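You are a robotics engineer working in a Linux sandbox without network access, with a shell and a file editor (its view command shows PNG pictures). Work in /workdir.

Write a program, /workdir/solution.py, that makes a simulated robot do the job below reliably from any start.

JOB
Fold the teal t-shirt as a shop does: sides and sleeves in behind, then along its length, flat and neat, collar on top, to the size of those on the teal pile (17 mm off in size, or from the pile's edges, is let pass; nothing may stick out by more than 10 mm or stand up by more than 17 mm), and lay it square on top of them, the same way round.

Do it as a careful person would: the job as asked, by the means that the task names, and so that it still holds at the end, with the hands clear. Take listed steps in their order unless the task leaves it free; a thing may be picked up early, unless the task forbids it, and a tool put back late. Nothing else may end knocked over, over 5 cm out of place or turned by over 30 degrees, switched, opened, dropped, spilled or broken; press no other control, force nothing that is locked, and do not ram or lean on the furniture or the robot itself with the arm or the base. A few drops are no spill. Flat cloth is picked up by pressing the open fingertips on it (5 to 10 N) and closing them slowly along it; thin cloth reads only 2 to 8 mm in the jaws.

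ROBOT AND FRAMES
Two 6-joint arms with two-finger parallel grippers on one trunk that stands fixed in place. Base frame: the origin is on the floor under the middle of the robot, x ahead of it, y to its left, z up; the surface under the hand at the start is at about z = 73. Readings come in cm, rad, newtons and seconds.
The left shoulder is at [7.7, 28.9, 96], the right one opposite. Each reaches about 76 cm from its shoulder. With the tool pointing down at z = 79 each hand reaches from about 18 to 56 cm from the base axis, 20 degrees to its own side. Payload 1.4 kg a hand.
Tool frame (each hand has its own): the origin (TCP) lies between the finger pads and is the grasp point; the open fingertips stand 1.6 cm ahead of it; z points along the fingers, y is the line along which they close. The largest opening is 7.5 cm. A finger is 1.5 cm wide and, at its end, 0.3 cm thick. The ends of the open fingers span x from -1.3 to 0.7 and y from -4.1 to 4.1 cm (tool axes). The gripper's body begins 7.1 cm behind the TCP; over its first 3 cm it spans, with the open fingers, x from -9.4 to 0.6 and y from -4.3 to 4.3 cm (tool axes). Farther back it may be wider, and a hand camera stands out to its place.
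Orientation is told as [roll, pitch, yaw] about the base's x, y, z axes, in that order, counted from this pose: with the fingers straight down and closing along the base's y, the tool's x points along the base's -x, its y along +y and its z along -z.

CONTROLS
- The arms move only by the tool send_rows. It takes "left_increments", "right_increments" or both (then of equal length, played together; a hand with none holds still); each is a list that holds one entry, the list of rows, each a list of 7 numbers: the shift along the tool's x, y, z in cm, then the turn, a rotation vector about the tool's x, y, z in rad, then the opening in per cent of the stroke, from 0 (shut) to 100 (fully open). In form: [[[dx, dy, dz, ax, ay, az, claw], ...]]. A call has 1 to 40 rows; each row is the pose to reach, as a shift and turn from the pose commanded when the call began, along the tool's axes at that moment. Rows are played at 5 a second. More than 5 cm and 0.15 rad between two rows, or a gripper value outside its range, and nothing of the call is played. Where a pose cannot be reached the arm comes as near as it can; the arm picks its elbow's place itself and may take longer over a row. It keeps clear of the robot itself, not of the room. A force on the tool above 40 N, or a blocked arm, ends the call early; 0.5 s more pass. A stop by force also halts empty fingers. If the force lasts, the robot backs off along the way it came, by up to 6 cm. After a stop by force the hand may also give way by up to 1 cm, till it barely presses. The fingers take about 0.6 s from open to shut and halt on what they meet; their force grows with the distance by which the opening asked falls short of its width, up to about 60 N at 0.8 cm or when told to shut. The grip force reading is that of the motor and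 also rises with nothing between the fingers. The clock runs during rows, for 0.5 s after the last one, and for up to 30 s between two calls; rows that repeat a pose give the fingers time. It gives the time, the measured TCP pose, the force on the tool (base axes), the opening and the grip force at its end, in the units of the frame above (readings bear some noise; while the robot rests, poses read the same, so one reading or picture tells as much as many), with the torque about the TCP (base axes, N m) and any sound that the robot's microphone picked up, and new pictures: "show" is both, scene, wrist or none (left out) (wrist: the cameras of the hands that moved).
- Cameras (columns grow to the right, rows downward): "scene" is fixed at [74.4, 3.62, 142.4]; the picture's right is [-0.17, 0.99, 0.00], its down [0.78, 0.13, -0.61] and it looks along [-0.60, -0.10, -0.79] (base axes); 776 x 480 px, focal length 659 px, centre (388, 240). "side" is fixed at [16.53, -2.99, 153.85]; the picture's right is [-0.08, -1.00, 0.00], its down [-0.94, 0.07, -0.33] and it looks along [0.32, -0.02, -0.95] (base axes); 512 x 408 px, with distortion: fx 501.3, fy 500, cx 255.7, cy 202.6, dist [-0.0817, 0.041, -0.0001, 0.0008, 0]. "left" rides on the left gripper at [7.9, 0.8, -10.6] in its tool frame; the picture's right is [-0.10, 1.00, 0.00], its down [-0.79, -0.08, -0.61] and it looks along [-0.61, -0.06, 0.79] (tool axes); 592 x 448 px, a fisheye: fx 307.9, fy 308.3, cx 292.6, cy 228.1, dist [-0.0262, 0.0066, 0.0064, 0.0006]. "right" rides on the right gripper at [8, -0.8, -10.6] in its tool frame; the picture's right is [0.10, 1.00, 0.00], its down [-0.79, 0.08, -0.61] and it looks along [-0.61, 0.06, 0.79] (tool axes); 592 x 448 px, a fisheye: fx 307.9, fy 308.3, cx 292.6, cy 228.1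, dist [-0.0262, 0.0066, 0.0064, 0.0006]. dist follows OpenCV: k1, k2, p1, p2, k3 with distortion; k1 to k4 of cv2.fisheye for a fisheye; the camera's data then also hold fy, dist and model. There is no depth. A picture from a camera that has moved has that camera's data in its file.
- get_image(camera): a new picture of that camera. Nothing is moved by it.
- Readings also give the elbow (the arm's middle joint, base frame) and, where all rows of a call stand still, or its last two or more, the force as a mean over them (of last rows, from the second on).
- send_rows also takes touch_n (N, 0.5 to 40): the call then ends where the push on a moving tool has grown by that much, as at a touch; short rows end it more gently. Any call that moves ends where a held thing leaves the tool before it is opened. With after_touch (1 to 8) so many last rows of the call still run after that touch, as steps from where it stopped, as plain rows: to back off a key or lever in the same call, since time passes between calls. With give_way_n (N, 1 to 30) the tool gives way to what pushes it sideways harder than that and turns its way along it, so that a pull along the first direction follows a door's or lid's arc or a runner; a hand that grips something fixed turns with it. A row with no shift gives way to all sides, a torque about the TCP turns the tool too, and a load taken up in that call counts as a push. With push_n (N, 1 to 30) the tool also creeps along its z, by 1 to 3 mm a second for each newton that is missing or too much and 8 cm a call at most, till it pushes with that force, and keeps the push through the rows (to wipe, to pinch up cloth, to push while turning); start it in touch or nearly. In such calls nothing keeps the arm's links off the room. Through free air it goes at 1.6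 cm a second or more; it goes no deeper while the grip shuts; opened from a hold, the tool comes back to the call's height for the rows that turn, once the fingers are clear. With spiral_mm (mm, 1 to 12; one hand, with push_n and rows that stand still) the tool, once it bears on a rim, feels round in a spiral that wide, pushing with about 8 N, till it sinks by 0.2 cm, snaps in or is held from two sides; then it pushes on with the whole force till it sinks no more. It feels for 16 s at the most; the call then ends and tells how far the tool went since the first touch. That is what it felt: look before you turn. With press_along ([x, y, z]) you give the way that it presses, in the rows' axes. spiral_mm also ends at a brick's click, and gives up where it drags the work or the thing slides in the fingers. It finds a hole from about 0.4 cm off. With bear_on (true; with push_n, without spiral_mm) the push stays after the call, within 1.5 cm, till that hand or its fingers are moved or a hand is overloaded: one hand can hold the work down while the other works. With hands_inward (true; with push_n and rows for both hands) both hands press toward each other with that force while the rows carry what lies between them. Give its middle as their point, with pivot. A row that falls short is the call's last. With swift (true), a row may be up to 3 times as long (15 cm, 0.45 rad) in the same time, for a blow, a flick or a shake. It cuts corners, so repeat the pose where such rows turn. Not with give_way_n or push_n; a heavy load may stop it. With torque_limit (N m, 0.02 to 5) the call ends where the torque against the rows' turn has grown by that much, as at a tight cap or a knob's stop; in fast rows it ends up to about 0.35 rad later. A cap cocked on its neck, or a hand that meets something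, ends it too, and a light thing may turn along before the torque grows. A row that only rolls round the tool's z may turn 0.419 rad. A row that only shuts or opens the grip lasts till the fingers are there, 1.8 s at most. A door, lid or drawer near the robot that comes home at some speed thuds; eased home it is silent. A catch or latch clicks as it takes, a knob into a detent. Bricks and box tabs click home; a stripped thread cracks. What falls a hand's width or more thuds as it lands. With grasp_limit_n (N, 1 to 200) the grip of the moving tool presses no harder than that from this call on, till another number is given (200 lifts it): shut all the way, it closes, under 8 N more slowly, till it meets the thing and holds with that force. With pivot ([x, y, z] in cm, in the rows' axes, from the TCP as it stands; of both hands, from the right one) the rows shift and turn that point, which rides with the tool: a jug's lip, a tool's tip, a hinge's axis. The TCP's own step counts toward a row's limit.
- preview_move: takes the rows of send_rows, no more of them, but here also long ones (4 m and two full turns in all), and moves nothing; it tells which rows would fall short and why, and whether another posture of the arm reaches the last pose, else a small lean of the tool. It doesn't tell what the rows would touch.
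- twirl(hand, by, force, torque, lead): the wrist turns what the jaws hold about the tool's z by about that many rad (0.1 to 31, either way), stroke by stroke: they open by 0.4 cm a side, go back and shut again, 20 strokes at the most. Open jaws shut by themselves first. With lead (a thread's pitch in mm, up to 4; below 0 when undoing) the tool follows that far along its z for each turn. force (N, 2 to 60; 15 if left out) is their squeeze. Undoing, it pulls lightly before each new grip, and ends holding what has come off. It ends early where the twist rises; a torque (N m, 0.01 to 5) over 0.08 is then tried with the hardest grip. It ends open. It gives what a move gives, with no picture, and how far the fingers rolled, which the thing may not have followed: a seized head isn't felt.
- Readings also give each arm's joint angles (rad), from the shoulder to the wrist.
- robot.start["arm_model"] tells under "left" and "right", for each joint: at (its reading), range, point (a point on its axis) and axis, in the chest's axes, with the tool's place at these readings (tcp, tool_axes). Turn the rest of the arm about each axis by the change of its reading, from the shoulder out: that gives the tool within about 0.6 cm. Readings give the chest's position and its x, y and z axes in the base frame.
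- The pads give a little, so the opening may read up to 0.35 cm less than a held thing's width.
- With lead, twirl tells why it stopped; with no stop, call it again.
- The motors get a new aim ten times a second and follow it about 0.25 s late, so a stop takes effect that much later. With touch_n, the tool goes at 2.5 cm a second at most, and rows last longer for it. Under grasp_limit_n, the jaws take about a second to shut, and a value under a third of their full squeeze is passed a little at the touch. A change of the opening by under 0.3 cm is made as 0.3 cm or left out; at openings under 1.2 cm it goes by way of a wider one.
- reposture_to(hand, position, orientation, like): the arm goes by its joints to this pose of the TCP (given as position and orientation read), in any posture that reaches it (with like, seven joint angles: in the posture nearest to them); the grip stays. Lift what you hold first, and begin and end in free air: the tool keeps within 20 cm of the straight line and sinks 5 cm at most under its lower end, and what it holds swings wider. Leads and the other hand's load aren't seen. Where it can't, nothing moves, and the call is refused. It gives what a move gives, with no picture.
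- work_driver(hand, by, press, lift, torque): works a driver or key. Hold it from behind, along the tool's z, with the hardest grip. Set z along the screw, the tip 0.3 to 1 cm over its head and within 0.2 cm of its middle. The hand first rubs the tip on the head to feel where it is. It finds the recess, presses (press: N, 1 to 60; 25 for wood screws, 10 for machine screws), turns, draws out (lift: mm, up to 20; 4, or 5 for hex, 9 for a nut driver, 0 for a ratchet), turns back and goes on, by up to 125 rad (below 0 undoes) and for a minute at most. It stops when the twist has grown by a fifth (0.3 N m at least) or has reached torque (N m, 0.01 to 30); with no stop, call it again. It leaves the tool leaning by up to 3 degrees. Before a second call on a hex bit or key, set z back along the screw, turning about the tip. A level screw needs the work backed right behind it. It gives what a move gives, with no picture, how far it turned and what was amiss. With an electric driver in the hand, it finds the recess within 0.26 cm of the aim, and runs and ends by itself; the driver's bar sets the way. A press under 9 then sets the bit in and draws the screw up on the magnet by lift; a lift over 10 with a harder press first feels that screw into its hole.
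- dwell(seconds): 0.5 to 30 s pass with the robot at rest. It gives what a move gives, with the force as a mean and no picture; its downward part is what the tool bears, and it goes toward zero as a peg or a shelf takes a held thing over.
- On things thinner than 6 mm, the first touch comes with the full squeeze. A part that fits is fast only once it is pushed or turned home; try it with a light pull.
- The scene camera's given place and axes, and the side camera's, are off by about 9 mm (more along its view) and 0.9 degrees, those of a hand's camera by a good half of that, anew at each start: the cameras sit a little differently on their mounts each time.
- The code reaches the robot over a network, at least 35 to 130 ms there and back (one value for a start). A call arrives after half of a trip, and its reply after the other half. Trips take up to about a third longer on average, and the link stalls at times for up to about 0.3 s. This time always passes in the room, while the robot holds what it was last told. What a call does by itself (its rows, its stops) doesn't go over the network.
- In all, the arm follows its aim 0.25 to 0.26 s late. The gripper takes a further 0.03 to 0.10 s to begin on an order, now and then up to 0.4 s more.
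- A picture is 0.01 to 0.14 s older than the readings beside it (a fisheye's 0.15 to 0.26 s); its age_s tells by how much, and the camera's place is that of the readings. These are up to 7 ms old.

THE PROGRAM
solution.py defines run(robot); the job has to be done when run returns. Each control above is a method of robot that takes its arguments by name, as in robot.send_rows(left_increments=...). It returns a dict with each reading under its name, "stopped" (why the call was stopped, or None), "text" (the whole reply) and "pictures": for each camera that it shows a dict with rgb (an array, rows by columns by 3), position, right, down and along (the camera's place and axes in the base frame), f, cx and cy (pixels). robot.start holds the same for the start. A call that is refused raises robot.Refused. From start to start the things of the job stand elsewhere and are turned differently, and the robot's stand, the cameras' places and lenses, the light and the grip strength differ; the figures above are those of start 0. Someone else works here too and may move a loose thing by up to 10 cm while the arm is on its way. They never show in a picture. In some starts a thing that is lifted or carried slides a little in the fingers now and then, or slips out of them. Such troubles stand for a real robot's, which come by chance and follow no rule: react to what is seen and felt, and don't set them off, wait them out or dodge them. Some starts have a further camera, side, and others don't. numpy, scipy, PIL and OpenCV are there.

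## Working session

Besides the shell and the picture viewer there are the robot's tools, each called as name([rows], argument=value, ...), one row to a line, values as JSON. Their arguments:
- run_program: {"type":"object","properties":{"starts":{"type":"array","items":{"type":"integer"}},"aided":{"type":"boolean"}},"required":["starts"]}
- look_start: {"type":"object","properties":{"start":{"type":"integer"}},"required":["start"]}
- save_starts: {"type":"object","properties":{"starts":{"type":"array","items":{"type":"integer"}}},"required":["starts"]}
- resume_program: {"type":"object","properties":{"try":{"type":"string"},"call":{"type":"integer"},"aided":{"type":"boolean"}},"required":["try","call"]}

Start 0 reads:
t: 0.0
left_position: [31.17, 11.35, 94.14]
left_orientation: [-0.026, -0.004, -0.017]
left_contact_force: [0.2, -0.4, -0.7]
left_torque: [-0.04, -0.02, 0.0]
left_width: 7.5
left_grip_force: 0.0
left_joint angles: [0.553, 0.291, 0.0, 1.642, 1.192, 1.55, 0.536]
left_elbow: [14.19, 25.0, 121.31]
right_position: [33.82, -19.98, 94.07]
right_orientation: [0.023, -0.002, 0.01]
right_contact_force: [-0.6, -0.3, 0.1]
right_torque: [0.05, 0.01, 0.0]
right_width: 7.5
right_grip_force: 0.1
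right_joint angles: [0.291, 0.251, 0.0, 1.696, 1.185, 1.55, 0.283]
right_elbow: [14.21, -27.49, 121.61]
chest position: [0.0, 0.02, 96.01]
chest axes: [[1.0, 0.0, 0.0], [0.0, 1.0, 0.0], [0.0, 0.0, 1.0]]
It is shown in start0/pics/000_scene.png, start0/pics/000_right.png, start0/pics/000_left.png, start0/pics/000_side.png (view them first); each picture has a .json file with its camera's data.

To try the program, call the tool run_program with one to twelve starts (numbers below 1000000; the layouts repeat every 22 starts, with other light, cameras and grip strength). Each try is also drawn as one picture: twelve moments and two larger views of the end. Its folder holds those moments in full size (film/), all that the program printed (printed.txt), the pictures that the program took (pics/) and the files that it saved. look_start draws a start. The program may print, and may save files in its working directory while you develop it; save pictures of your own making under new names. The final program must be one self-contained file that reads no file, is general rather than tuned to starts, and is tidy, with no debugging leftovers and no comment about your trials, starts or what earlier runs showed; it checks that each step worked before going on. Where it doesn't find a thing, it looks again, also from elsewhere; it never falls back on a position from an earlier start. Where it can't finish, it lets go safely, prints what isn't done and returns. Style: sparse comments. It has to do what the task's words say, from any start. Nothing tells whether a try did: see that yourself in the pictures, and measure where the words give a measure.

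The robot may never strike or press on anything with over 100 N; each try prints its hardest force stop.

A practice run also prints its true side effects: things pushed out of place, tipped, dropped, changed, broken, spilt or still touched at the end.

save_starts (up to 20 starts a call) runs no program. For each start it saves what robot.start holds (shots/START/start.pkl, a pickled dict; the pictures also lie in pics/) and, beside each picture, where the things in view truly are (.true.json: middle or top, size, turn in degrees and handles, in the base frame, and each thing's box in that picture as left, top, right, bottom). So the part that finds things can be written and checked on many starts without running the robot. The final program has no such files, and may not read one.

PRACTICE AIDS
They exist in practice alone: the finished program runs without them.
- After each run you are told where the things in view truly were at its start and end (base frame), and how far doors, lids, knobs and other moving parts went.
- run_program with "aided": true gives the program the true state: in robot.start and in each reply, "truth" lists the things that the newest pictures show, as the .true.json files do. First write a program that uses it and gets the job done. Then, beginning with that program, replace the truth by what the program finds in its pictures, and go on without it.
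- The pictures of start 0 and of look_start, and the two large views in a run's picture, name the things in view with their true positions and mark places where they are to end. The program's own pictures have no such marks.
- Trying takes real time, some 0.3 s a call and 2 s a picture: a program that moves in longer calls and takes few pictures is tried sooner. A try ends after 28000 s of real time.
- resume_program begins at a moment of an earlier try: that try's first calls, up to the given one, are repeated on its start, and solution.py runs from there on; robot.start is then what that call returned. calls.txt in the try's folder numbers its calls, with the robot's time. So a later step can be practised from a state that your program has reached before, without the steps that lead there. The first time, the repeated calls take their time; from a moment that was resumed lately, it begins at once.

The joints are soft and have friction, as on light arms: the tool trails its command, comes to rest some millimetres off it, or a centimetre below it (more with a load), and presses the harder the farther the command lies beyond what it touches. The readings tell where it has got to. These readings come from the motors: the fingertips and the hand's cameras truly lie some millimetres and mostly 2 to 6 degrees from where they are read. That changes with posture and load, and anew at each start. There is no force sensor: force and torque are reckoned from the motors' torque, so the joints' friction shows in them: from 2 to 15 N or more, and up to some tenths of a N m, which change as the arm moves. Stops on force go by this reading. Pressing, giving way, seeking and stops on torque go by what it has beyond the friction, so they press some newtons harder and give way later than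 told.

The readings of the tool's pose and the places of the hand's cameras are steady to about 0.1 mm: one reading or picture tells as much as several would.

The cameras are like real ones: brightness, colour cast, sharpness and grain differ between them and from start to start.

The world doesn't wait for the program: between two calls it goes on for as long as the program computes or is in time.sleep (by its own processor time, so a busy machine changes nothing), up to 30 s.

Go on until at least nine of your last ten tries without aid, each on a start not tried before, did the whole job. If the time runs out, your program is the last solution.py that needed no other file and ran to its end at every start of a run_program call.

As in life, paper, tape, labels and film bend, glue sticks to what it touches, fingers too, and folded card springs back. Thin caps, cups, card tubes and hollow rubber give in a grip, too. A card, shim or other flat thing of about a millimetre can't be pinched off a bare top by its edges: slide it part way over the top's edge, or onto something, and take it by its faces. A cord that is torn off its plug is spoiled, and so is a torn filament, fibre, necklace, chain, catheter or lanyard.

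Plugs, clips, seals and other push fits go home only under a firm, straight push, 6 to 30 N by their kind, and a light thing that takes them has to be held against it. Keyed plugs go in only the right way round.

```bash
cd /workdir; ls -laR . | head -50; cat start0/pics/*.json; nproc; free -g; python3 -V
```

```text
.:
total 16
drwxr-xr-x  4 agent agent 4096 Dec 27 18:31 .
drwxr-xr-x 22 root  root  4096 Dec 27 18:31 ..
drwxr-xr-x  2 agent agent 4096 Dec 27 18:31 pics
drwxr-xr-x  3 agent agent 4096 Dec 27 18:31 start0

./pics:
total 8
drwxr-xr-x 2 agent agent 4096 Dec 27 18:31 .
drwxr-xr-x 4 agent agent 4096 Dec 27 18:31 ..

./start0:
total 12
drwxr-xr-x 3 agent agent 4096 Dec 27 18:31 .
drwxr-xr-x 4 agent agent 4096 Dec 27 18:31 ..
drwxr-xr-x 2 agent agent 4096 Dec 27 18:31 pics

./start0/pics:
total 1252
drwxr-xr-x 2 agent agent   4096 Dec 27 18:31 .
drwxr-xr-x 3 agent agent   4096 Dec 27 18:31 ..
-rw-r--r-- 1 agent agent    274 Jan  1  1970 000_left.json
-rw-r--r-- 1 agent agent 294179 Jan  1  1970 000_left.png
-rw-r--r-- 1 agent agent    271 Jan  1  1970 000_right.json
-rw-r--r-- 1 agent agent 283468 Jan  1  1970 000_right.png
-rw-r--r-- 1 agent agent    193 Jan  1  1970 000_scene.json
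-rw-r--r-- 1 agent agent 440749 Jan  1  1970 000_scene.png
-rw-r--r-- 1 agent agent    274 Jan  1  1970 000_side.json
-rw-r--r-- 1 agent agent 230846 Jan  1  1970 000_side.png
{"position": [23.19, 12.51, 104.71], "right": [0.1153, 0.9929, -0.0272], "down": [0.7846, -0.0742, 0.6156], "along": [0.6093, -0.0923, -0.7876], "f": 307.9, "cx": 292.6, "cy": 228.1, "fy": 308.3, "dist": [-0.0262, 0.0066, 0.0064, 0.0006], "model": "fisheye", "age_s": 0.236}{"position": [25.89, -21.1, 104.56], "right": [-0.1079, 0.994, 0.0216], "down": [0.7853, 0.0719, 0.6149], "along": [0.6096, 0.0833, -0.7883], "f": 307.9, "cx": 292.6, "cy": 228.1, "fy": 308.3, "dist": [-0.0262, 0.0066, 0.0064, 0.0006], "model": "fisheye", "age_s": 0.179}{"position": [74.4, 3.62, 142.4], "right": [-0.1663, 0.9861, 0.0], "down": [0.7805, 0.1316, -0.6111], "along": [-0.6026, -0.1016, -0.7916], "f": 659.4, "cx": 388.0, "cy": 240.0, "age_s": 0.044}{"position": [16.53, -2.99, 153.85], "right": [-0.0751, -0.9972, 0.0], "down": [-0.9429, 0.071, -0.3253], "along": [0.3244, -0.0244, -0.9456], "f": 501.3, "cx": 255.7, "cy": 202.6, "fy": 500.0, "dist": [-0.0817, 0.041, -0.0001, 0.0008, 0], "model": "radial", "age_s": 0.034}2
               total        used        free      shared  buff/cache   available
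Mem:               3           0           3           0           0           3
Swap:              0           0           0
Python 3.13.15
```

View /workdir/start0/pics/000_scene.png

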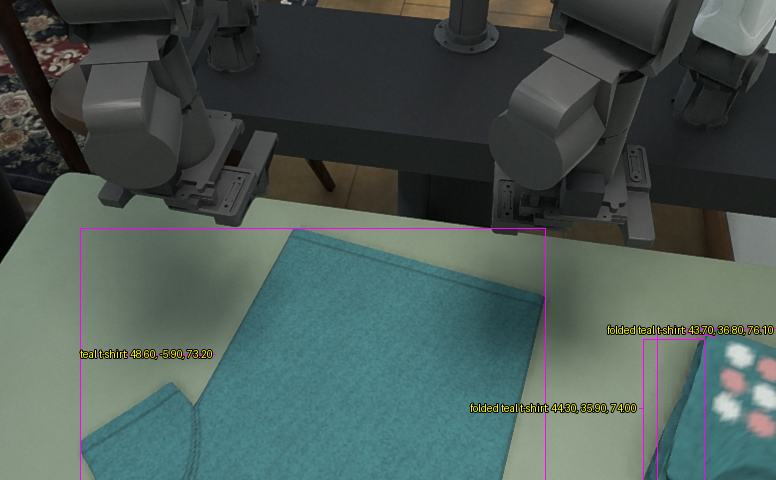

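View /workdir/start0/pics/000_side.png

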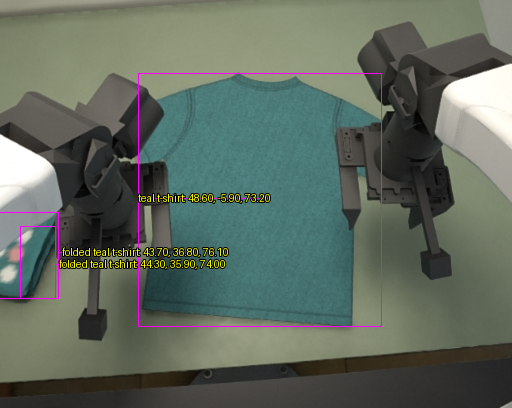

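View /workdir/start0/pics/000_left.png

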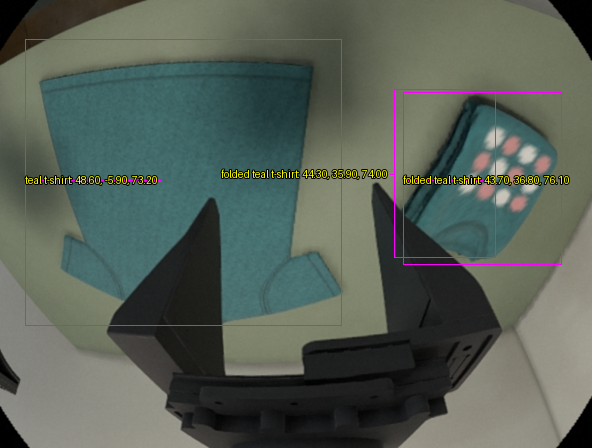

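View /workdir/start0/pics/000_right.png

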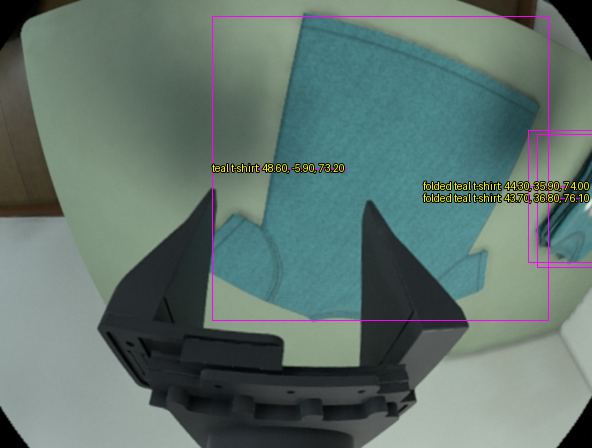

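save_starts(starts=[0,1,2,3,4,5,6,7,8,9,10,11,12,13,14,15,16,17,18,19])

```text
shots/0: start.pkl, pics/000_scene.true.json, pics/000_right.true.json, pics/000_left.true.json, pics/000_side.true.json
shots/1: start.pkl, pics/000_scene.true.json, pics/000_right.true.json, pics/000_left.true.json, pics/000_side.true.json
shots/2: start.pkl, pics/000_scene.true.json, pics/000_right.true.json, pics/000_left.true.json, pics/000_side.true.json
shots/3: start.pkl, pics/000_scene.true.json, pics/000_right.true.json, pics/000_left.true.json, pics/000_side.true.json
shots/4: start.pkl, pics/000_scene.true.json, pics/000_right.true.json, pics/000_left.true.json, pics/000_side.true.json
shots/5: start.pkl, pics/000_scene.true.json, pics/000_right.true.json, pics/000_left.true.json, pics/000_side.true.json
shots/6: start.pkl, pics/000_scene.true.json, pics/000_right.true.json, pics/000_left.true.json, pics/000_side.true.json
shots/7: start.pkl, pics/000_scene.true.json, pics/000_right.true.json, pics/000_left.true.json, pics/000_side.true.json
shots/8: start.pkl, pics/000_scene.true.json, pics/000_right.true.json, pics/000_left.true.json, pics/000_side.true.json
shots/9: start.pkl, pics/000_scene.true.json, pics/000_right.true.json, pics/000_left.true.json, pics/000_side.true.json
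shots/10: start.pkl, pics/000_scene.true.json, pics/000_right.true.json, pics/000_left.true.json, pics/000_side.true.json
shots/11: start.pkl, pics/000_scene.true.json, pics/000_right.true.json, pics/000_left.true.json, pics/000_side.true.json
shots/12: start.pkl, pics/000_scene.true.json, pics/000_right.true.json, pics/000_left.true.json, pics/000_side.true.json
shots/13: start.pkl, pics/000_scene.true.json, pics/000_right.true.json, pics/000_left.true.json, pics/000_side.true.json
shots/14: start.pkl, pics/000_scene.true.json, pics/000_right.true.json, pics/000_left.true.json, pics/000_side.true.json
shots/15: start.pkl, pics/000_scene.true.json, pics/000_right.true.json, pics/000_left.true.json, pics/000_side.true.json
shots/16: start.pkl, pics/000_scene.true.json, pics/000_right.true.json, pics/000_left.true.json, pics/000_side.true.json
shots/17: start.pkl, pics/000_scene.true.json, pics/000_right.true.json, pics/000_left.true.json, pics/000_side.true.json
shots/18: start.pkl, pics/000_scene.true.json, pics/000_right.true.json, pics/000_left.true.json, pics/000_side.true.json
shots/19: start.pkl, pics/000_scene.true.json, pics/000_right.true.json, pics/000_left.true.json, pics/000_side.true.json
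```

save_starts(starts=[20,21])

```text
shots/20: start.pkl, pics/000_scene.true.json, pics/000_right.true.json, pics/000_left.true.json, pics/000_side.true.json
shots/21: start.pkl, pics/000_scene.true.json, pics/000_right.true.json, pics/000_left.true.json, pics/000_side.true.json
```

```bash
cd /workdir; ls shots/0 shots/0/pics; cat shots/0/pics/000_left.true.json; echo; python3 -c "
import pickle
s=pickle.load(open('shots/0/start.pkl','rb'))
for k,v in s.items():
    if k=='pictures':
        for c,p in v.items(): print(c,{a:(b.shape if a=='rgb' else b) for a,b in p.items()})
    else: print(k,v)
"; pip list 2>/dev/null
```

```text
shots/0:
pics
start.pkl

shots/0/pics:
000_left.json
000_left.png
000_left.true.json
000_right.json
000_right.png
000_right.true.json
000_scene.json
000_scene.png
000_scene.true.json
000_side.json
000_side.png
000_side.true.json
{"time_s": 0.0, "things": [{"name": "teal t-shirt", "centre": [48.6, -5.9, 73.2], "corners": [[28.3, 14.2, 73.2], [23.1, -18.7, 73.2], [56.0, -32.6, 73.3], [63.9, 17.2, 73.3]], "top_z": 73.8, "own_corners": [[23.1, -18.7, 73.2], [28.3, 14.2, 73.2], [63.9, 17.2, 73.3], [56.0, -32.6, 73.3]], "lies_open": 1.0, "neck": [68.6, -9.1, 73.2], "box": [25, 39, 341, 325]}, {"name": "folded teal t-shirt", "centre": [43.7, 36.8, 76.1], "size": [18.9, 22.9, 2.1], "yaw": -108.0, "tilt": 0, "foot_top_z": [75.1, 77.2], "box": [403, 92, 561, 264]}, {"name": "folded teal t-shirt", "centre": [44.3, 35.9, 74.0], "size": [18.9, 22.9, 2.1], "yaw": -111.0, "tilt": 0, "foot_top_z": [72.8, 75.2], "box": [394, 89, 495, 257]}]}
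stopped None
text t: 0.0
left_position: [31.17, 11.35, 94.14]
left_orientation: [-0.026, -0.004, -0.017]
left_contact_force: [0.2, -0.4, -0.7]
left_torque: [-0.04, -0.02, 0.0]
left_width: 7.5
left_grip_force: 0.0
left_joint angles: [0.553, 0.291, 0.0, 1.642, 1.192, 1.55, 0.536]
left_elbow: [14.19, 25.0, 121.31]
right_position: [33.82, -19.98, 94.07]
right_orientation: [0.023, -0.002, 0.01]
right_contact_force: [-0.6, -0.3, 0.1]
right_torque: [0.05, 0.01, 0.0]
right_width: 7.5
right_grip_force: 0.1
right_joint angles: [0.291, 0.251, 0.0, 1.696, 1.185, 1.55, 0.283]
right_elbow: [14.21, -27.49, 121.61]
chest position: [0.0, 0.02, 96.01]
chest axes: [[1.0, 0.0, 0.0], [0.0, 1.0, 0.0], [0.0, 0.0, 1.0]]
t 0.0
left_position [31.17, 11.35, 94.14]
left_orientation [-0.026, -0.004, -0.017]
left_contact_force [0.2, -0.4, -0.7]
left_torque [-0.04, -0.02, 0.0]
left_width 7.5
left_grip_force 0.0
left_joint angles [0.553, 0.291, 0.0, 1.642, 1.192, 1.55, 0.536]
left_elbow [14.19, 25.0, 121.31]
right_position [33.82, -19.98, 94.07]
right_orientation [0.023, -0.002, 0.01]
right_contact_force [-0.6, -0.3, 0.1]
right_torque [0.05, 0.01, 0.0]
right_width 7.5
right_grip_force 0.1
right_joint angles [0.291, 0.251, 0.0, 1.696, 1.185, 1.55, 0.283]
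right_elbow [14.21, -27.49, 121.61]
chest position [0.0, 0.02, 96.01]
chest axes [[1.0, 0.0, 0.0], [0.0, 1.0, 0.0], [0.0, 0.0, 1.0]]
scene {'position': array([ 74.4 ,   3.62, 142.4 ]), 'right': array([-0.1663,  0.9861,  0.    ]), 'down': array([ 0.7805,  0.1316, -0.6111]), 'along': array([-0.6026, -0.1016, -0.7916]), 'f': 659.4, 'cx': 388.0, 'cy': 240.0, 'age_s': 0.044, 'rgb': (480, 776, 3)}
right {'position': array([ 25.89, -21.1 , 104.56]), 'right': array([-0.1079,  0.994 ,  0.0216]), 'down': array([0.7853, 0.0719, 0.6149]), 'along': array([ 0.6096,  0.0833, -0.7883]), 'f': 307.9, 'cx': 292.6, 'cy': 228.1, 'fy': 308.3, 'dist': array([-0.0262,  0.0066,  0.0064,  0.0006]), 'model': 'fisheye', 'age_s': 0.179, 'rgb': (448, 592, 3)}
left {'position': array([ 23.19,  12.51, 104.71]), 'right': array([ 0.1153,  0.9929, -0.0272]), 'down': array([ 0.7846, -0.0742,  0.6156]), 'along': array([ 0.6093, -0.0923, -0.7876]), 'f': 307.9, 'cx': 292.6, 'cy': 228.1, 'fy': 308.3, 'dist': array([-0.0262,  0.0066,  0.0064,  0.0006]), 'model': 'fisheye', 'age_s': 0.236, 'rgb': (448, 592, 3)}
side {'position': array([ 16.53,  -2.99, 153.85]), 'right': array([-0.0751, -0.9972,  0.    ]), 'down': array([-0.9429,  0.071 , -0.3253]), 'along': array([ 0.3244, -0.0244, -0.9456]), 'f': 501.3, 'cx': 255.7, 'cy': 202.6, 'fy': 500.0, 'dist': array([-0.0817,  0.041 , -0.0001,  0.0008,  0.    ]), 'model': 'radial', 'age_s': 0.034, 'rgb': (408, 512, 3)}
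arm_model {'left': {'at': [0.55397, 0.29164, 0.0, 1.6427, 1.19119, 1.54915, 0.53599], 'range': [[-2.58309, 3.01942], [-1.53589, 2.05949], [0.0, 0.0], [0.03491, 3.05433], [-1.53589, 1.53589], [0.03491, 3.10669], [-2.05949, 2.05949]], 'point': [[6.0, 30.0, -4.09], [7.7, 28.95, 0.0], [7.7, 28.95, 0.0], [14.16, 24.95, 25.29], [35.44, 11.78, 22.18], [38.9, 9.64, 14.85], [35.55, 11.63, 11.25]], 'axis': [[0.0, 0.0, -1.0], [0.5261, 0.8504, 0.0], [0.0, 0.0, 0.0], [0.5261, 0.8504, 0.0], [0.5261, 0.8504, 0.0], [0.8503, -0.5261, 0.0161], [-0.0023, 0.0269, 0.9996]], 'slides': [False, False, False, False, False, False, False], 'tcp': [31.18, 11.35, -1.85], 'tool_axes': [[-0.9998, 0.0182, -0.0028], [0.0183, 0.9995, -0.0268], [0.0023, -0.0269, -0.9996]]}, 'right': {'at': [0.29217, 0.25168, 0.0, 1.69698, 1.18438, 1.54968, 0.28222], 'range': [[-2.58309, 3.01942], [-1.53589, 2.05949], [0.0, 0.0], [0.03491, 3.05433], [-1.53589, 1.53589], [0.03491, 3.10669], [-2.05949, 2.05949]], 'point': [[6.0, -30.0, -4.09], [7.91, -29.42, 0.0], [7.91, -29.42, 0.0], [14.21, -27.53, 25.57], [38.14, -20.33, 22.11], [41.98, -19.18, 14.74], [38.2, -20.23, 11.18]], 'axis': [[0.0, 0.0, 1.0], [-0.2881, 0.9576, 0.0], [0.0, 0.0, 0.0], [-0.2881, 0.9576, 0.0], [-0.2881, 0.9576, 0.0], [-0.9576, -0.288, -0.0086], [0.0021, 0.0227, -0.9997]], 'slides': [False, False, False, False, False, False, False], 'tcp': [33.83, -19.98, -1.93], 'tool_axes': [[-0.9999, -0.0101, -0.0024], [-0.0101, 0.9997, 0.0227], [0.0021, 0.0227, -0.9997]]}}
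```

```bash
cd /workdir; cat > tools_sheet.py <<'E'
import pickle, json, numpy as np, cv2, glob
for s in range(22):
    st=pickle.load(open(f'shots/{s}/start.pkl','rb'))
    T={}
    for f in glob.glob(f'shots/{s}/pics/*.true.json'):
        for t in json.load(open(f))['things']:
            T[(t['name'],tuple(t['centre']))]=t
    print('---',s,list(st['pictures']),st['left_position'],st['right_position'],st['chest position'], st['pictures']['scene']['position'], st['pictures']['scene']['along'])
    for k,t in T.items():
        print('   ',{a:b for a,b in t.items() if a not in('box','corners','tilt','lies_open')})
E
python3 tools_sheet.py
```

```text
--- 0 ['scene', 'right', 'left', 'side'] [31.17, 11.35, 94.14] [33.82, -19.98, 94.07] [0.0, 0.02, 96.01] [ 74.4    3.62 142.4 ] [-0.6026 -0.1016 -0.7916]
    {'name': 'teal t-shirt', 'centre': [48.6, -5.9, 73.2], 'top_z': 73.8, 'own_corners': [[23.1, -18.7, 73.2], [28.3, 14.2, 73.2], [63.9, 17.2, 73.3], [56.0, -32.6, 73.3]], 'neck': [68.6, -9.1, 73.2]}
    {'name': 'folded teal t-shirt', 'centre': [43.7, 36.8, 76.1], 'size': [18.9, 22.9, 2.1], 'yaw': -108.0, 'foot_top_z': [75.1, 77.2]}
    {'name': 'folded teal t-shirt', 'centre': [44.3, 35.9, 74.0], 'size': [18.9, 22.9, 2.1], 'yaw': -111.0, 'foot_top_z': [72.8, 75.2]}
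--- 1 ['scene', 'right', 'left', 'side'] [27.04, 5.96, 98.09] [33.59, -20.68, 94.04] [-0.01, -0.0, 96.0] [ 28.6   48.65 126.69] [ 0.091  -0.8655 -0.4927]
    {'name': 'teal t-shirt', 'centre': [52.8, -10.3, 73.2], 'top_z': 73.8, 'own_corners': [[25.7, -19.2, 73.2], [35.7, 12.6, 73.2], [71.3, 10.3, 73.3], [56.1, -37.8, 73.3]], 'neck': [72.1, -16.4, 73.2]}
    {'name': 'folded teal t-shirt', 'centre': [47.7, 38.8, 76.1], 'size': [18.9, 22.9, 2.1], 'yaw': -85.0, 'foot_top_z': [75.1, 77.2]}
--- 2 ['scene', 'right', 'left', 'side'] [36.49, 14.89, 94.18] [29.3, -15.81, 98.88] [-0.01, 0.02, 95.99] [  8.51 -53.72 123.31] [ 0.3846  0.7663 -0.5147]
    {'name': 'teal t-shirt', 'centre': [49.4, -9.8, 73.2], 'top_z': 73.8, 'own_corners': [[32.5, -32.8, 73.2], [22.2, -1.2, 73.2], [52.4, 17.7, 73.3], [68.1, -30.2, 73.3]], 'neck': [68.7, -3.5, 73.2]}
    {'name': 'folded teal t-shirt', 'centre': [35.9, 41.8, 76.1], 'size': [18.9, 22.9, 2.1], 'yaw': -90.0, 'foot_top_z': [75.1, 77.2]}
    {'name': 'folded teal t-shirt', 'centre': [37.0, 40.9, 74.0], 'size': [18.9, 22.9, 2.1], 'yaw': -92.0, 'foot_top_z': [72.8, 75.2]}
--- 3 ['scene', 'right', 'left', 'side'] [32.16, 8.11, 94.22] [35.07, -17.85, 94.05] [-0.01, -0.0, 96.0] [ 60.94 -35.49 142.13] [-0.2982  0.5072 -0.8086]
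    {'name': 'teal t-shirt', 'centre': [46.7, -8.5, 73.2], 'top_z': 74.0, 'own_corners': [[31.1, -32.4, 73.2], [19.0, -1.4, 73.2], [48.2, 19.2, 73.3], [66.5, -27.8, 73.3]], 'neck': [65.6, -1.1, 73.2]}
    {'name': 'folded teal t-shirt', 'centre': [32.0, 32.0, 76.1], 'size': [18.9, 22.9, 2.1], 'yaw': -82.0, 'foot_top_z': [75.1, 77.2]}
    {'name': 'folded teal t-shirt', 'centre': [33.3, 31.8, 74.0], 'size': [18.9, 22.9, 2.1], 'yaw': -85.0, 'foot_top_z': [72.8, 75.2]}
--- 4 ['scene', 'right', 'left', 'side'] [29.59, 26.73, 96.81] [32.39, -7.04, 94.16] [-0.01, 0.0, 95.99] [ 47.25  54.67 134.63] [-0.2448 -0.6863 -0.6849]
    {'name': 'teal t-shirt', 'centre': [43.4, 9.3, 73.2], 'top_z': 73.8, 'own_corners': [[17.3, -2.2, 73.2], [24.2, 30.3, 73.2], [59.8, 31.6, 73.3], [49.4, -17.8, 73.3]], 'neck': [63.2, 5.1, 73.2]}
    {'name': 'folded teal t-shirt', 'centre': [40.1, 60.3, 76.1], 'size': [18.9, 22.9, 2.1], 'yaw': -72.0, 'foot_top_z': [75.1, 77.2]}
    {'name': 'folded teal t-shirt', 'centre': [41.4, 60.3, 74.0], 'size': [18.9, 22.9, 2.1], 'yaw': -75.0, 'foot_top_z': [72.8, 75.2]}
--- 5 ['scene', 'right', 'left', 'side'] [31.07, 12.65, 96.62] [35.62, -16.66, 94.1] [0.01, -0.01, 96.01] [ 55.75  43.52 136.99] [-0.3031 -0.6222 -0.7217]
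    {'name': 'teal t-shirt', 'centre': [51.7, 5.4, 73.2], 'top_z': 73.8, 'own_corners': [[29.1, -11.9, 73.2], [28.1, 21.4, 73.2], [62.4, 31.0, 73.3], [63.9, -19.5, 73.3]], 'neck': [72.0, 6.0, 73.2]}
    {'name': 'folded teal t-shirt', 'centre': [46.9, 44.9, 76.1], 'size': [18.9, 22.9, 2.1], 'yaw': -119.0, 'foot_top_z': [75.1, 77.2]}
    {'name': 'folded teal t-shirt', 'centre': [47.2, 44.2, 74.0], 'size': [18.9, 22.9, 2.1], 'yaw': -122.0, 'foot_top_z': [72.8, 75.2]}
--- 6 ['scene', 'right', 'left', 'side'] [36.33, 15.6, 93.99] [31.89, -10.3, 97.23] [0.0, 0.02, 96.0] [ 62.62  41.89 136.13] [-0.3918 -0.5856 -0.7096]
    {'name': 'teal t-shirt', 'centre': [50.6, 0.9, 73.2], 'top_z': 73.8, 'own_corners': [[25.8, -13.2, 73.2], [29.3, 19.9, 73.2], [64.7, 24.8, 73.3], [59.4, -25.4, 73.3]], 'neck': [70.8, -1.2, 73.2]}
    {'name': 'folded teal t-shirt', 'centre': [46.9, 41.3, 76.1], 'size': [18.9, 22.9, 2.1], 'yaw': -78.0, 'foot_top_z': [75.1, 77.2]}
    {'name': 'folded teal t-shirt', 'centre': [48.3, 41.4, 74.0], 'size': [18.9, 22.9, 2.1], 'yaw': -80.0, 'foot_top_z': [72.8, 75.2]}
--- 7 ['scene', 'right', 'left', 'side'] [36.36, 15.05, 94.13] [31.25, -11.12, 99.3] [0.0, 0.0, 96.0] [ 73.4  -28.19 139.56] [-0.4771  0.4364 -0.7628]
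    {'name': 'teal t-shirt', 'centre': [55.1, 2.7, 73.2], 'top_z': 73.8, 'own_corners': [[32.5, -14.7, 73.2], [31.4, 18.6, 73.2], [65.8, 28.3, 73.3], [67.4, -22.1, 73.3]], 'neck': [75.4, 3.4, 73.2]}
    {'name': 'folded teal t-shirt', 'centre': [48.6, 40.3, 76.1], 'size': [18.9, 22.9, 2.1], 'yaw': -72.0, 'foot_top_z': [75.1, 77.2]}
    {'name': 'folded teal t-shirt', 'centre': [49.9, 40.2, 74.0], 'size': [18.9, 22.9, 2.1], 'yaw': -75.0, 'foot_top_z': [72.8, 75.2]}
--- 8 ['scene', 'right', 'left', 'side'] [26.71, 4.64, 94.37] [32.54, -22.85, 98.91] [-0.0, -0.01, 96.01] [ 26.12  41.16 133.24] [ 0.1299 -0.7986 -0.5877]
    {'name': 'teal t-shirt', 'centre': [47.6, -15.5, 73.2], 'top_z': 73.8, 'own_corners': [[24.6, -32.3, 73.2], [24.3, 1.0, 73.2], [58.9, 9.8, 73.3], [59.3, -40.6, 73.3]], 'neck': [67.9, -15.4, 73.2]}
    {'name': 'folded teal t-shirt', 'centre': [38.9, 30.3, 76.1], 'size': [18.9, 22.9, 2.1], 'yaw': -83.0, 'foot_top_z': [75.1, 77.2]}
    {'name': 'folded teal t-shirt', 'centre': [40.2, 30.1, 74.0], 'size': [18.9, 22.9, 2.1], 'yaw': -85.0, 'foot_top_z': [72.8, 75.2]}
--- 9 ['scene', 'right', 'left', 'side'] [34.67, 18.99, 96.81] [26.82, -4.4, 94.14] [-0.0, 0.01, 96.02] [ 33.66 -50.98 124.42] [-0.059   0.881  -0.4695]
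    {'name': 'teal t-shirt', 'centre': [47.3, 10.7, 73.2], 'top_z': 73.8, 'own_corners': [[24.4, -6.3, 73.2], [23.9, 27.0, 73.2], [58.4, 36.1, 73.3], [59.2, -14.3, 73.3]], 'neck': [67.6, 11.0, 73.2]}
    {'name': 'folded teal t-shirt', 'centre': [30.8, 44.9, 76.1], 'size': [18.9, 22.9, 2.1], 'yaw': -85.0, 'foot_top_z': [75.1, 77.2]}
    {'name': 'folded teal t-shirt', 'centre': [32.2, 44.5, 74.0], 'size': [18.9, 22.9, 2.1], 'yaw': -88.0, 'foot_top_z': [72.8, 75.2]}
--- 10 ['scene', 'right', 'left', 'side'] [32.15, 23.08, 94.01] [32.74, -6.73, 94.09] [-0.0, 0.0, 95.98] [ 71.44  13.84 140.32] [-0.6391 -0.0719 -0.7658]
    {'name': 'teal t-shirt', 'centre': [42.4, 9.3, 73.2], 'top_z': 73.8, 'own_corners': [[16.7, -3.1, 73.2], [22.5, 29.7, 73.2], [58.1, 32.2, 73.3], [49.4, -17.5, 73.3]], 'neck': [62.4, 5.8, 73.2]}
    {'name': 'folded teal t-shirt', 'centre': [40.6, 59.8, 76.1], 'size': [18.9, 22.9, 2.1], 'yaw': -88.0, 'foot_top_z': [75.1, 77.2]}
    {'name': 'folded teal t-shirt', 'centre': [41.7, 59.1, 74.0], 'size': [18.9, 22.9, 2.1], 'yaw': -91.0, 'foot_top_z': [72.8, 75.2]}
--- 11 ['scene', 'right', 'left', 'side'] [28.86, 16.71, 100.07] [31.38, -11.09, 94.19] [0.01, 0.0, 95.99] [  9.81  50.35 126.24] [ 0.4486 -0.7662 -0.4602]
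    {'name': 'teal t-shirt', 'centre': [51.4, -2.6, 73.2], 'top_z': 73.8, 'own_corners': [[30.0, -21.4, 73.2], [26.8, 11.7, 73.2], [60.4, 23.6, 73.3], [65.3, -26.7, 73.3]], 'neck': [71.6, -0.7, 73.2]}
    {'name': 'folded teal t-shirt', 'centre': [53.2, 46.5, 76.1], 'size': [18.9, 22.9, 2.1], 'yaw': -75.0, 'foot_top_z': [75.1, 77.2]}
--- 12 ['scene', 'right', 'left', 'side'] [28.91, 16.64, 100.74] [31.95, -8.54, 94.16] [-0.01, 0.01, 96.01] [ 38.57 -49.83 128.48] [ 0.0053  0.854  -0.5203]
    {'name': 'teal t-shirt', 'centre': [53.3, 9.3, 73.2], 'top_z': 73.8, 'own_corners': [[29.0, -5.6, 73.2], [31.5, 27.6, 73.2], [66.7, 33.6, 73.3], [62.9, -16.8, 73.3]], 'neck': [73.5, 7.7, 73.2]}
    {'name': 'folded teal t-shirt', 'centre': [50.8, 46.6, 76.1], 'size': [18.9, 22.9, 2.1], 'yaw': -71.0, 'foot_top_z': [75.1, 77.2]}
--- 13 ['scene', 'right', 'left', 'side'] [29.41, 16.31, 99.49] [31.33, -11.87, 98.3] [0.0, -0.01, 95.99] [ 50.53  41.03 141.28] [-0.2896 -0.5687 -0.7699]
    {'name': 'teal t-shirt', 'centre': [46.5, 0.6, 73.2], 'top_z': 73.8, 'own_corners': [[25.5, -18.7, 73.2], [21.5, 14.4, 73.2], [54.9, 27.0, 73.3], [60.9, -23.1, 73.3]], 'neck': [66.6, 3.0, 73.2]}
    {'name': 'folded teal t-shirt', 'centre': [44.0, 42.0, 76.1], 'size': [18.9, 22.9, 2.1], 'yaw': -63.0, 'foot_top_z': [75.1, 77.2]}
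    {'name': 'folded teal t-shirt', 'centre': [45.2, 41.4, 74.0], 'size': [18.9, 22.9, 2.1], 'yaw': -65.0, 'foot_top_z': [72.8, 75.2]}
--- 14 ['scene', 'right', 'left', 'side'] [32.13, 8.52, 94.2] [28.1, -17.98, 100.09] [0.01, 0.01, 96.0] [ 36.5  -52.23 137.3 ] [-0.0256  0.7051 -0.7087]
    {'name': 'teal t-shirt', 'centre': [50.4, -9.3, 73.2], 'top_z': 73.9, 'own_corners': [[32.5, -31.5, 73.2], [23.6, 0.6, 73.2], [54.8, 18.0, 73.3], [68.1, -30.6, 73.3]], 'neck': [69.9, -4.0, 73.2]}
    {'name': 'folded teal t-shirt', 'centre': [46.2, 39.7, 76.1], 'size': [18.9, 22.9, 2.1], 'yaw': -97.0, 'foot_top_z': [75.1, 77.2]}
    {'name': 'folded teal t-shirt', 'centre': [47.1, 38.2, 74.0], 'size': [18.9, 22.9, 2.1], 'yaw': -99.0, 'foot_top_z': [72.8, 75.2]}
--- 15 ['scene', 'right', 'left', 'side'] [32.58, 9.02, 94.05] [29.96, -14.58, 101.3] [0.0, 0.02, 96.01] [ 13.91 -52.42 128.54] [ 0.3046  0.7836 -0.5414]
    {'name': 'teal t-shirt', 'centre': [43.4, -6.4, 73.2], 'top_z': 73.8, 'own_corners': [[19.3, -21.6, 73.2], [21.3, 11.6, 73.2], [56.5, 18.0, 73.3], [53.3, -32.3, 73.3]], 'neck': [63.7, -7.7, 73.2]}
    {'name': 'folded teal t-shirt', 'centre': [49.0, 42.5, 76.1], 'size': [18.9, 22.9, 2.1], 'yaw': -81.0, 'foot_top_z': [75.1, 77.2]}
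    {'name': 'folded teal t-shirt', 'centre': [50.4, 42.5, 74.0], 'size': [18.9, 22.9, 2.1], 'yaw': -84.0, 'foot_top_z': [72.8, 75.2]}
--- 16 ['scene', 'right', 'left', 'side'] [26.57, 7.64, 100.44] [34.09, -20.02, 94.07] [-0.0, 0.01, 95.99] [ 28.58  41.36 135.16] [ 0.0901 -0.7434 -0.6627]
    {'name': 'teal t-shirt', 'centre': [44.4, -4.5, 73.2], 'top_z': 73.9, 'own_corners': [[22.0, -22.1, 73.2], [20.6, 11.2, 73.2], [54.8, 21.2, 73.3], [56.9, -29.2, 73.3]], 'neck': [64.7, -3.6, 73.2]}
    {'name': 'folded teal t-shirt', 'centre': [34.5, 35.8, 76.1], 'size': [18.9, 22.9, 2.1], 'yaw': -90.0, 'foot_top_z': [75.1, 77.2]}
    {'name': 'folded teal t-shirt', 'centre': [35.6, 34.9, 74.0], 'size': [18.9, 22.9, 2.1], 'yaw': -93.0, 'foot_top_z': [72.8, 75.2]}
--- 17 ['scene', 'right', 'left', 'side'] [32.36, 23.2, 96.1] [27.22, -1.94, 94.1] [0.0, -0.0, 96.0] [ 67.16  27.67 143.38] [-0.5342 -0.2869 -0.7952]
    {'name': 'teal t-shirt', 'centre': [46.2, 11.1, 73.2], 'top_z': 73.8, 'own_corners': [[26.1, -9.1, 73.2], [20.6, 23.7, 73.2], [53.4, 37.9, 73.3], [61.7, -11.9, 73.3]], 'neck': [66.2, 14.4, 73.2]}
    {'name': 'folded teal t-shirt', 'centre': [41.5, 55.5, 76.1], 'size': [18.9, 22.9, 2.1], 'yaw': -111.0, 'foot_top_z': [75.1, 77.2]}
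    {'name': 'folded teal t-shirt', 'centre': [42.1, 54.8, 74.0], 'size': [18.9, 22.9, 2.1], 'yaw': -114.0, 'foot_top_z': [72.8, 75.2]}
--- 18 ['scene', 'right', 'left', 'side'] [32.23, 22.94, 100.85] [26.4, -5.7, 96.63] [-0.01, 0.0, 95.98] [ 54.31  57.93 126.25] [-0.3498 -0.7707 -0.5326]
    {'name': 'teal t-shirt', 'centre': [42.9, 5.2, 73.2], 'top_z': 73.8, 'own_corners': [[17.8, -8.3, 73.2], [22.1, 24.7, 73.2], [57.5, 28.8, 73.3], [51.0, -21.3, 73.3]], 'neck': [63.0, 2.6, 73.2]}
    {'name': 'folded teal t-shirt', 'centre': [43.5, 47.5, 76.1], 'size': [18.9, 22.9, 2.1], 'yaw': -119.0, 'foot_top_z': [75.1, 77.2]}
    {'name': 'folded teal t-shirt', 'centre': [43.8, 46.8, 74.0], 'size': [18.9, 22.9, 2.1], 'yaw': -122.0, 'foot_top_z': [72.8, 75.2]}
--- 19 ['scene', 'right', 'left', 'side'] [31.52, 12.01, 98.15] [30.19, -13.63, 99.57] [-0.01, -0.01, 95.99] [ 35.58  49.43 131.92] [-0.1003 -0.7817 -0.6156]
    {'name': 'teal t-shirt', 'centre': [43.3, -3.4, 73.2], 'top_z': 73.8, 'own_corners': [[17.4, -15.3, 73.2], [23.7, 17.3, 73.2], [59.4, 19.2, 73.3], [49.8, -30.4, 73.3]], 'neck': [63.2, -7.3, 73.2]}
    {'name': 'folded teal t-shirt', 'centre': [34.0, 49.2, 76.1], 'size': [18.9, 22.9, 2.1], 'yaw': -59.0, 'foot_top_z': [75.1, 77.2]}
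    {'name': 'folded teal t-shirt', 'centre': [35.2, 48.7, 74.0], 'size': [18.9, 22.9, 2.1], 'yaw': -62.0, 'foot_top_z': [72.8, 75.2]}
--- 20 ['scene', 'right', 'left', 'side'] [30.91, 13.24, 101.0] [36.04, -16.48, 94.09] [0.01, 0.0, 96.03] [ 72.74  11.26 144.89] [-0.5509 -0.1669 -0.8177]
    {'name': 'teal t-shirt', 'centre': [51.7, -2.0, 73.2], 'top_z': 73.8, 'own_corners': [[30.6, -21.2, 73.2], [26.8, 11.9, 73.2], [60.3, 24.3, 73.3], [65.9, -25.8, 73.3]], 'neck': [71.9, 0.2, 73.2]}
    {'name': 'folded teal t-shirt', 'centre': [37.5, 42.2, 76.1], 'size': [18.9, 22.9, 2.1], 'yaw': -71.0, 'foot_top_z': [75.1, 77.2]}
    {'name': 'folded teal t-shirt', 'centre': [38.8, 42.1, 74.0], 'size': [18.9, 22.9, 2.1], 'yaw': -73.0, 'foot_top_z': [72.8, 75.2]}
--- 21 ['scene', 'right', 'left', 'side'] [30.6, 14.09, 99.45] [30.73, -12.95, 98.3] [-0.01, -0.01, 96.0] [ 16.64  50.61 126.21] [ 0.3555 -0.8036 -0.4774]
    {'name': 'teal t-shirt', 'centre': [51.2, -4.0, 73.2], 'top_z': 73.8, 'own_corners': [[29.2, -22.1, 73.2], [27.0, 11.2, 73.2], [61.0, 22.0, 73.3], [64.3, -28.4, 73.3]], 'neck': [71.4, -2.7, 73.2]}
    {'name': 'folded teal t-shirt', 'centre': [45.2, 46.9, 76.1], 'size': [18.9, 22.9, 2.1], 'yaw': -111.0, 'foot_top_z': [75.1, 77.2]}
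    {'name': 'folded teal t-shirt', 'centre': [45.8, 46.2, 74.0], 'size': [18.9, 22.9, 2.1], 'yaw': -113.0, 'foot_top_z': [72.8, 75.2]}
```

```bash
cd /workdir; mkdir -p dev; cat > dev/sheet.py <<'E'
import pickle, numpy as np, cv2, sys
def load(s): return pickle.load(open(f'/workdir/shots/{s}/start.pkl','rb'))
for name,rng in (('a',range(0,6)),('b',range(6,12)),('c',range(12,17)),('d',range(17,22))):
    rows=[]
    for s in rng:
        st=load(s); r=[]
        for c in ('scene','side','left','right'):
            im=st['pictures'][c]['rgb']; h=280
            im=cv2.resize(im,({'scene':452,'side':352,'left':370,'right':370}[c],h),interpolation=cv2.INTER_AREA)
            r.append(im)
        r=np.hstack(r).copy(); cv2.putText(r,str(s),(5,25),0,0.9,(255,255,0),2); rows.append(r)
    cv2.imwrite(f'/workdir/dev/sheet_{name}.png',np.vstack(rows)[:,:,::-1])
for s in range(22):
    st=load(s); print(s,{c:(p['rgb'].shape[:2],p['f'],p.get('dist')) for c,p in st['pictures'].items() if c!='right'}, st['pictures']['side']['position'])
E
python3 dev/sheet.py
```

```text
0 {'scene': ((480, 776), 659.4, None), 'left': ((448, 592), 307.9, array([-0.0262,  0.0066,  0.0064,  0.0006])), 'side': ((408, 512), 501.3, array([-0.0817,  0.041 , -0.0001,  0.0008,  0.    ]))} [ 16.53  -2.99 153.85]
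1 {'scene': ((480, 776), 659.4, None), 'left': ((448, 592), 307.9, array([-0.0262,  0.0066,  0.0064,  0.0006])), 'side': ((408, 512), 501.3, array([-0.0817,  0.041 , -0.0001,  0.0008,  0.    ]))} [ 22.35  -9.64 156.12]
2 {'scene': ((480, 776), 659.4, None), 'left': ((448, 592), 307.9, array([-0.0262,  0.0066,  0.0064,  0.0006])), 'side': ((408, 512), 501.3, array([-0.0817,  0.041 , -0.0001,  0.0008,  0.    ]))} [ 17.72   8.98 155.64]
3 {'scene': ((480, 776), 659.4, None), 'left': ((448, 592), 307.9, array([-0.0262,  0.0066,  0.0064,  0.0006])), 'side': ((408, 512), 501.3, array([-0.0817,  0.041 , -0.0001,  0.0008,  0.    ]))} [ 16.14   2.99 155.57]
4 {'scene': ((480, 776), 659.4, None), 'left': ((448, 592), 307.9, array([-0.0262,  0.0066,  0.0064,  0.0006])), 'side': ((408, 512), 501.3, array([-0.0817,  0.041 , -0.0001,  0.0008,  0.    ]))} [ 14.99  -1.68 153.37]
5 {'scene': ((480, 776), 659.4, None), 'left': ((448, 592), 307.9, array([-0.0262,  0.0066,  0.0064,  0.0006])), 'side': ((408, 512), 501.3, array([-0.0817,  0.041 , -0.0001,  0.0008,  0.    ]))} [ 25.39  -4.82 157.59]
6 {'scene': ((480, 776), 659.4, None), 'left': ((448, 592), 307.9, array([-0.0262,  0.0066,  0.0064,  0.0006])), 'side': ((408, 512), 501.3, array([-0.0817,  0.041 , -0.0001,  0.0008,  0.    ]))} [ 18.9    4.34 154.84]
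7 {'scene': ((480, 776), 659.4, None), 'left': ((448, 592), 307.9, array([-0.0262,  0.0066,  0.0064,  0.0006])), 'side': ((408, 512), 501.3, array([-0.0817,  0.041 , -0.0001,  0.0008,  0.    ]))} [ 25.8    5.99 155.11]
8 {'scene': ((480, 776), 659.4, None), 'left': ((448, 592), 307.9, array([-0.0262,  0.0066,  0.0064,  0.0006])), 'side': ((408, 512), 501.3, array([-0.0817,  0.041 , -0.0001,  0.0008,  0.    ]))} [ 14.76 -15.74 153.57]
9 {'scene': ((480, 776), 659.4, None), 'left': ((448, 592), 307.9, array([-0.0262,  0.0066,  0.0064,  0.0006])), 'side': ((408, 512), 501.3, array([-0.0817,  0.041 , -0.0001,  0.0008,  0.    ]))} [ 52.87  12.97 154.  ]
10 {'scene': ((480, 776), 659.4, None), 'left': ((448, 592), 307.9, array([-0.0262,  0.0066,  0.0064,  0.0006])), 'side': ((408, 512), 501.3, array([-0.0817,  0.041 , -0.0001,  0.0008,  0.    ]))} [ 15.91   2.84 189.93]
11 {'scene': ((480, 776), 659.4, None), 'left': ((448, 592), 307.9, array([-0.0262,  0.0066,  0.0064,  0.0006])), 'side': ((408, 512), 501.3, array([-0.0817,  0.041 , -0.0001,  0.0008,  0.    ]))} [ 35.37  -1.21 156.15]
12 {'scene': ((480, 776), 659.4, None), 'left': ((448, 592), 307.9, array([-0.0262,  0.0066,  0.0064,  0.0006])), 'side': ((408, 512), 501.3, array([-0.0817,  0.041 , -0.0001,  0.0008,  0.    ]))} [ 24.78   7.72 155.02]
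13 {'scene': ((480, 776), 659.4, None), 'left': ((448, 592), 307.9, array([-0.0262,  0.0066,  0.0064,  0.0006])), 'side': ((408, 512), 501.3, array([-0.0817,  0.041 , -0.0001,  0.0008,  0.    ]))} [ 13.06 -10.98 153.52]
14 {'scene': ((480, 776), 659.4, None), 'left': ((448, 592), 307.9, array([-0.0262,  0.0066,  0.0064,  0.0006])), 'side': ((408, 512), 501.3, array([-0.0817,  0.041 , -0.0001,  0.0008,  0.    ]))} [ 22.07  13.42 153.44]
15 {'scene': ((480, 776), 659.4, None), 'left': ((448, 592), 307.9, array([-0.0262,  0.0066,  0.0064,  0.0006])), 'side': ((408, 512), 501.3, array([-0.0817,  0.041 , -0.0001,  0.0008,  0.    ]))} [  3.05  -5.75 186.02]
16 {'scene': ((480, 776), 659.4, None), 'left': ((448, 592), 307.9, array([-0.0262,  0.0066,  0.0064,  0.0006])), 'side': ((408, 512), 501.3, array([-0.0817,  0.041 , -0.0001,  0.0008,  0.    ]))} [ 45.81 -22.29 153.13]
17 {'scene': ((480, 776), 659.4, None), 'left': ((448, 592), 307.9, array([-0.0262,  0.0066,  0.0064,  0.0006])), 'side': ((408, 512), 501.3, array([-0.0817,  0.041 , -0.0001,  0.0008,  0.    ]))} [  9.26  14.21 153.05]
18 {'scene': ((480, 776), 659.4, None), 'left': ((448, 592), 307.9, array([-0.0262,  0.0066,  0.0064,  0.0006])), 'side': ((408, 512), 501.3, array([-0.0817,  0.041 , -0.0001,  0.0008,  0.    ]))} [ 12.66  12.06 154.1 ]
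19 {'scene': ((480, 776), 659.4, None), 'left': ((448, 592), 307.9, array([-0.0262,  0.0066,  0.0064,  0.0006])), 'side': ((408, 512), 501.3, array([-0.0817,  0.041 , -0.0001,  0.0008,  0.    ]))} [ 23.5   -6.17 155.94]
20 {'scene': ((480, 776), 659.4, None), 'left': ((448, 592), 307.9, array([-0.0262,  0.0066,  0.0064,  0.0006])), 'side': ((408, 512), 501.3, array([-0.0817,  0.041 , -0.0001,  0.0008,  0.    ]))} [ 18.63 -18.35 152.84]
21 {'scene': ((480, 776), 659.4, None), 'left': ((448, 592), 307.9, array([-0.0262,  0.0066,  0.0064,  0.0006])), 'side': ((408, 512), 501.3, array([-0.0817,  0.041 , -0.0001,  0.0008,  0.    ]))} [  2.56  11.56 183.55]
```

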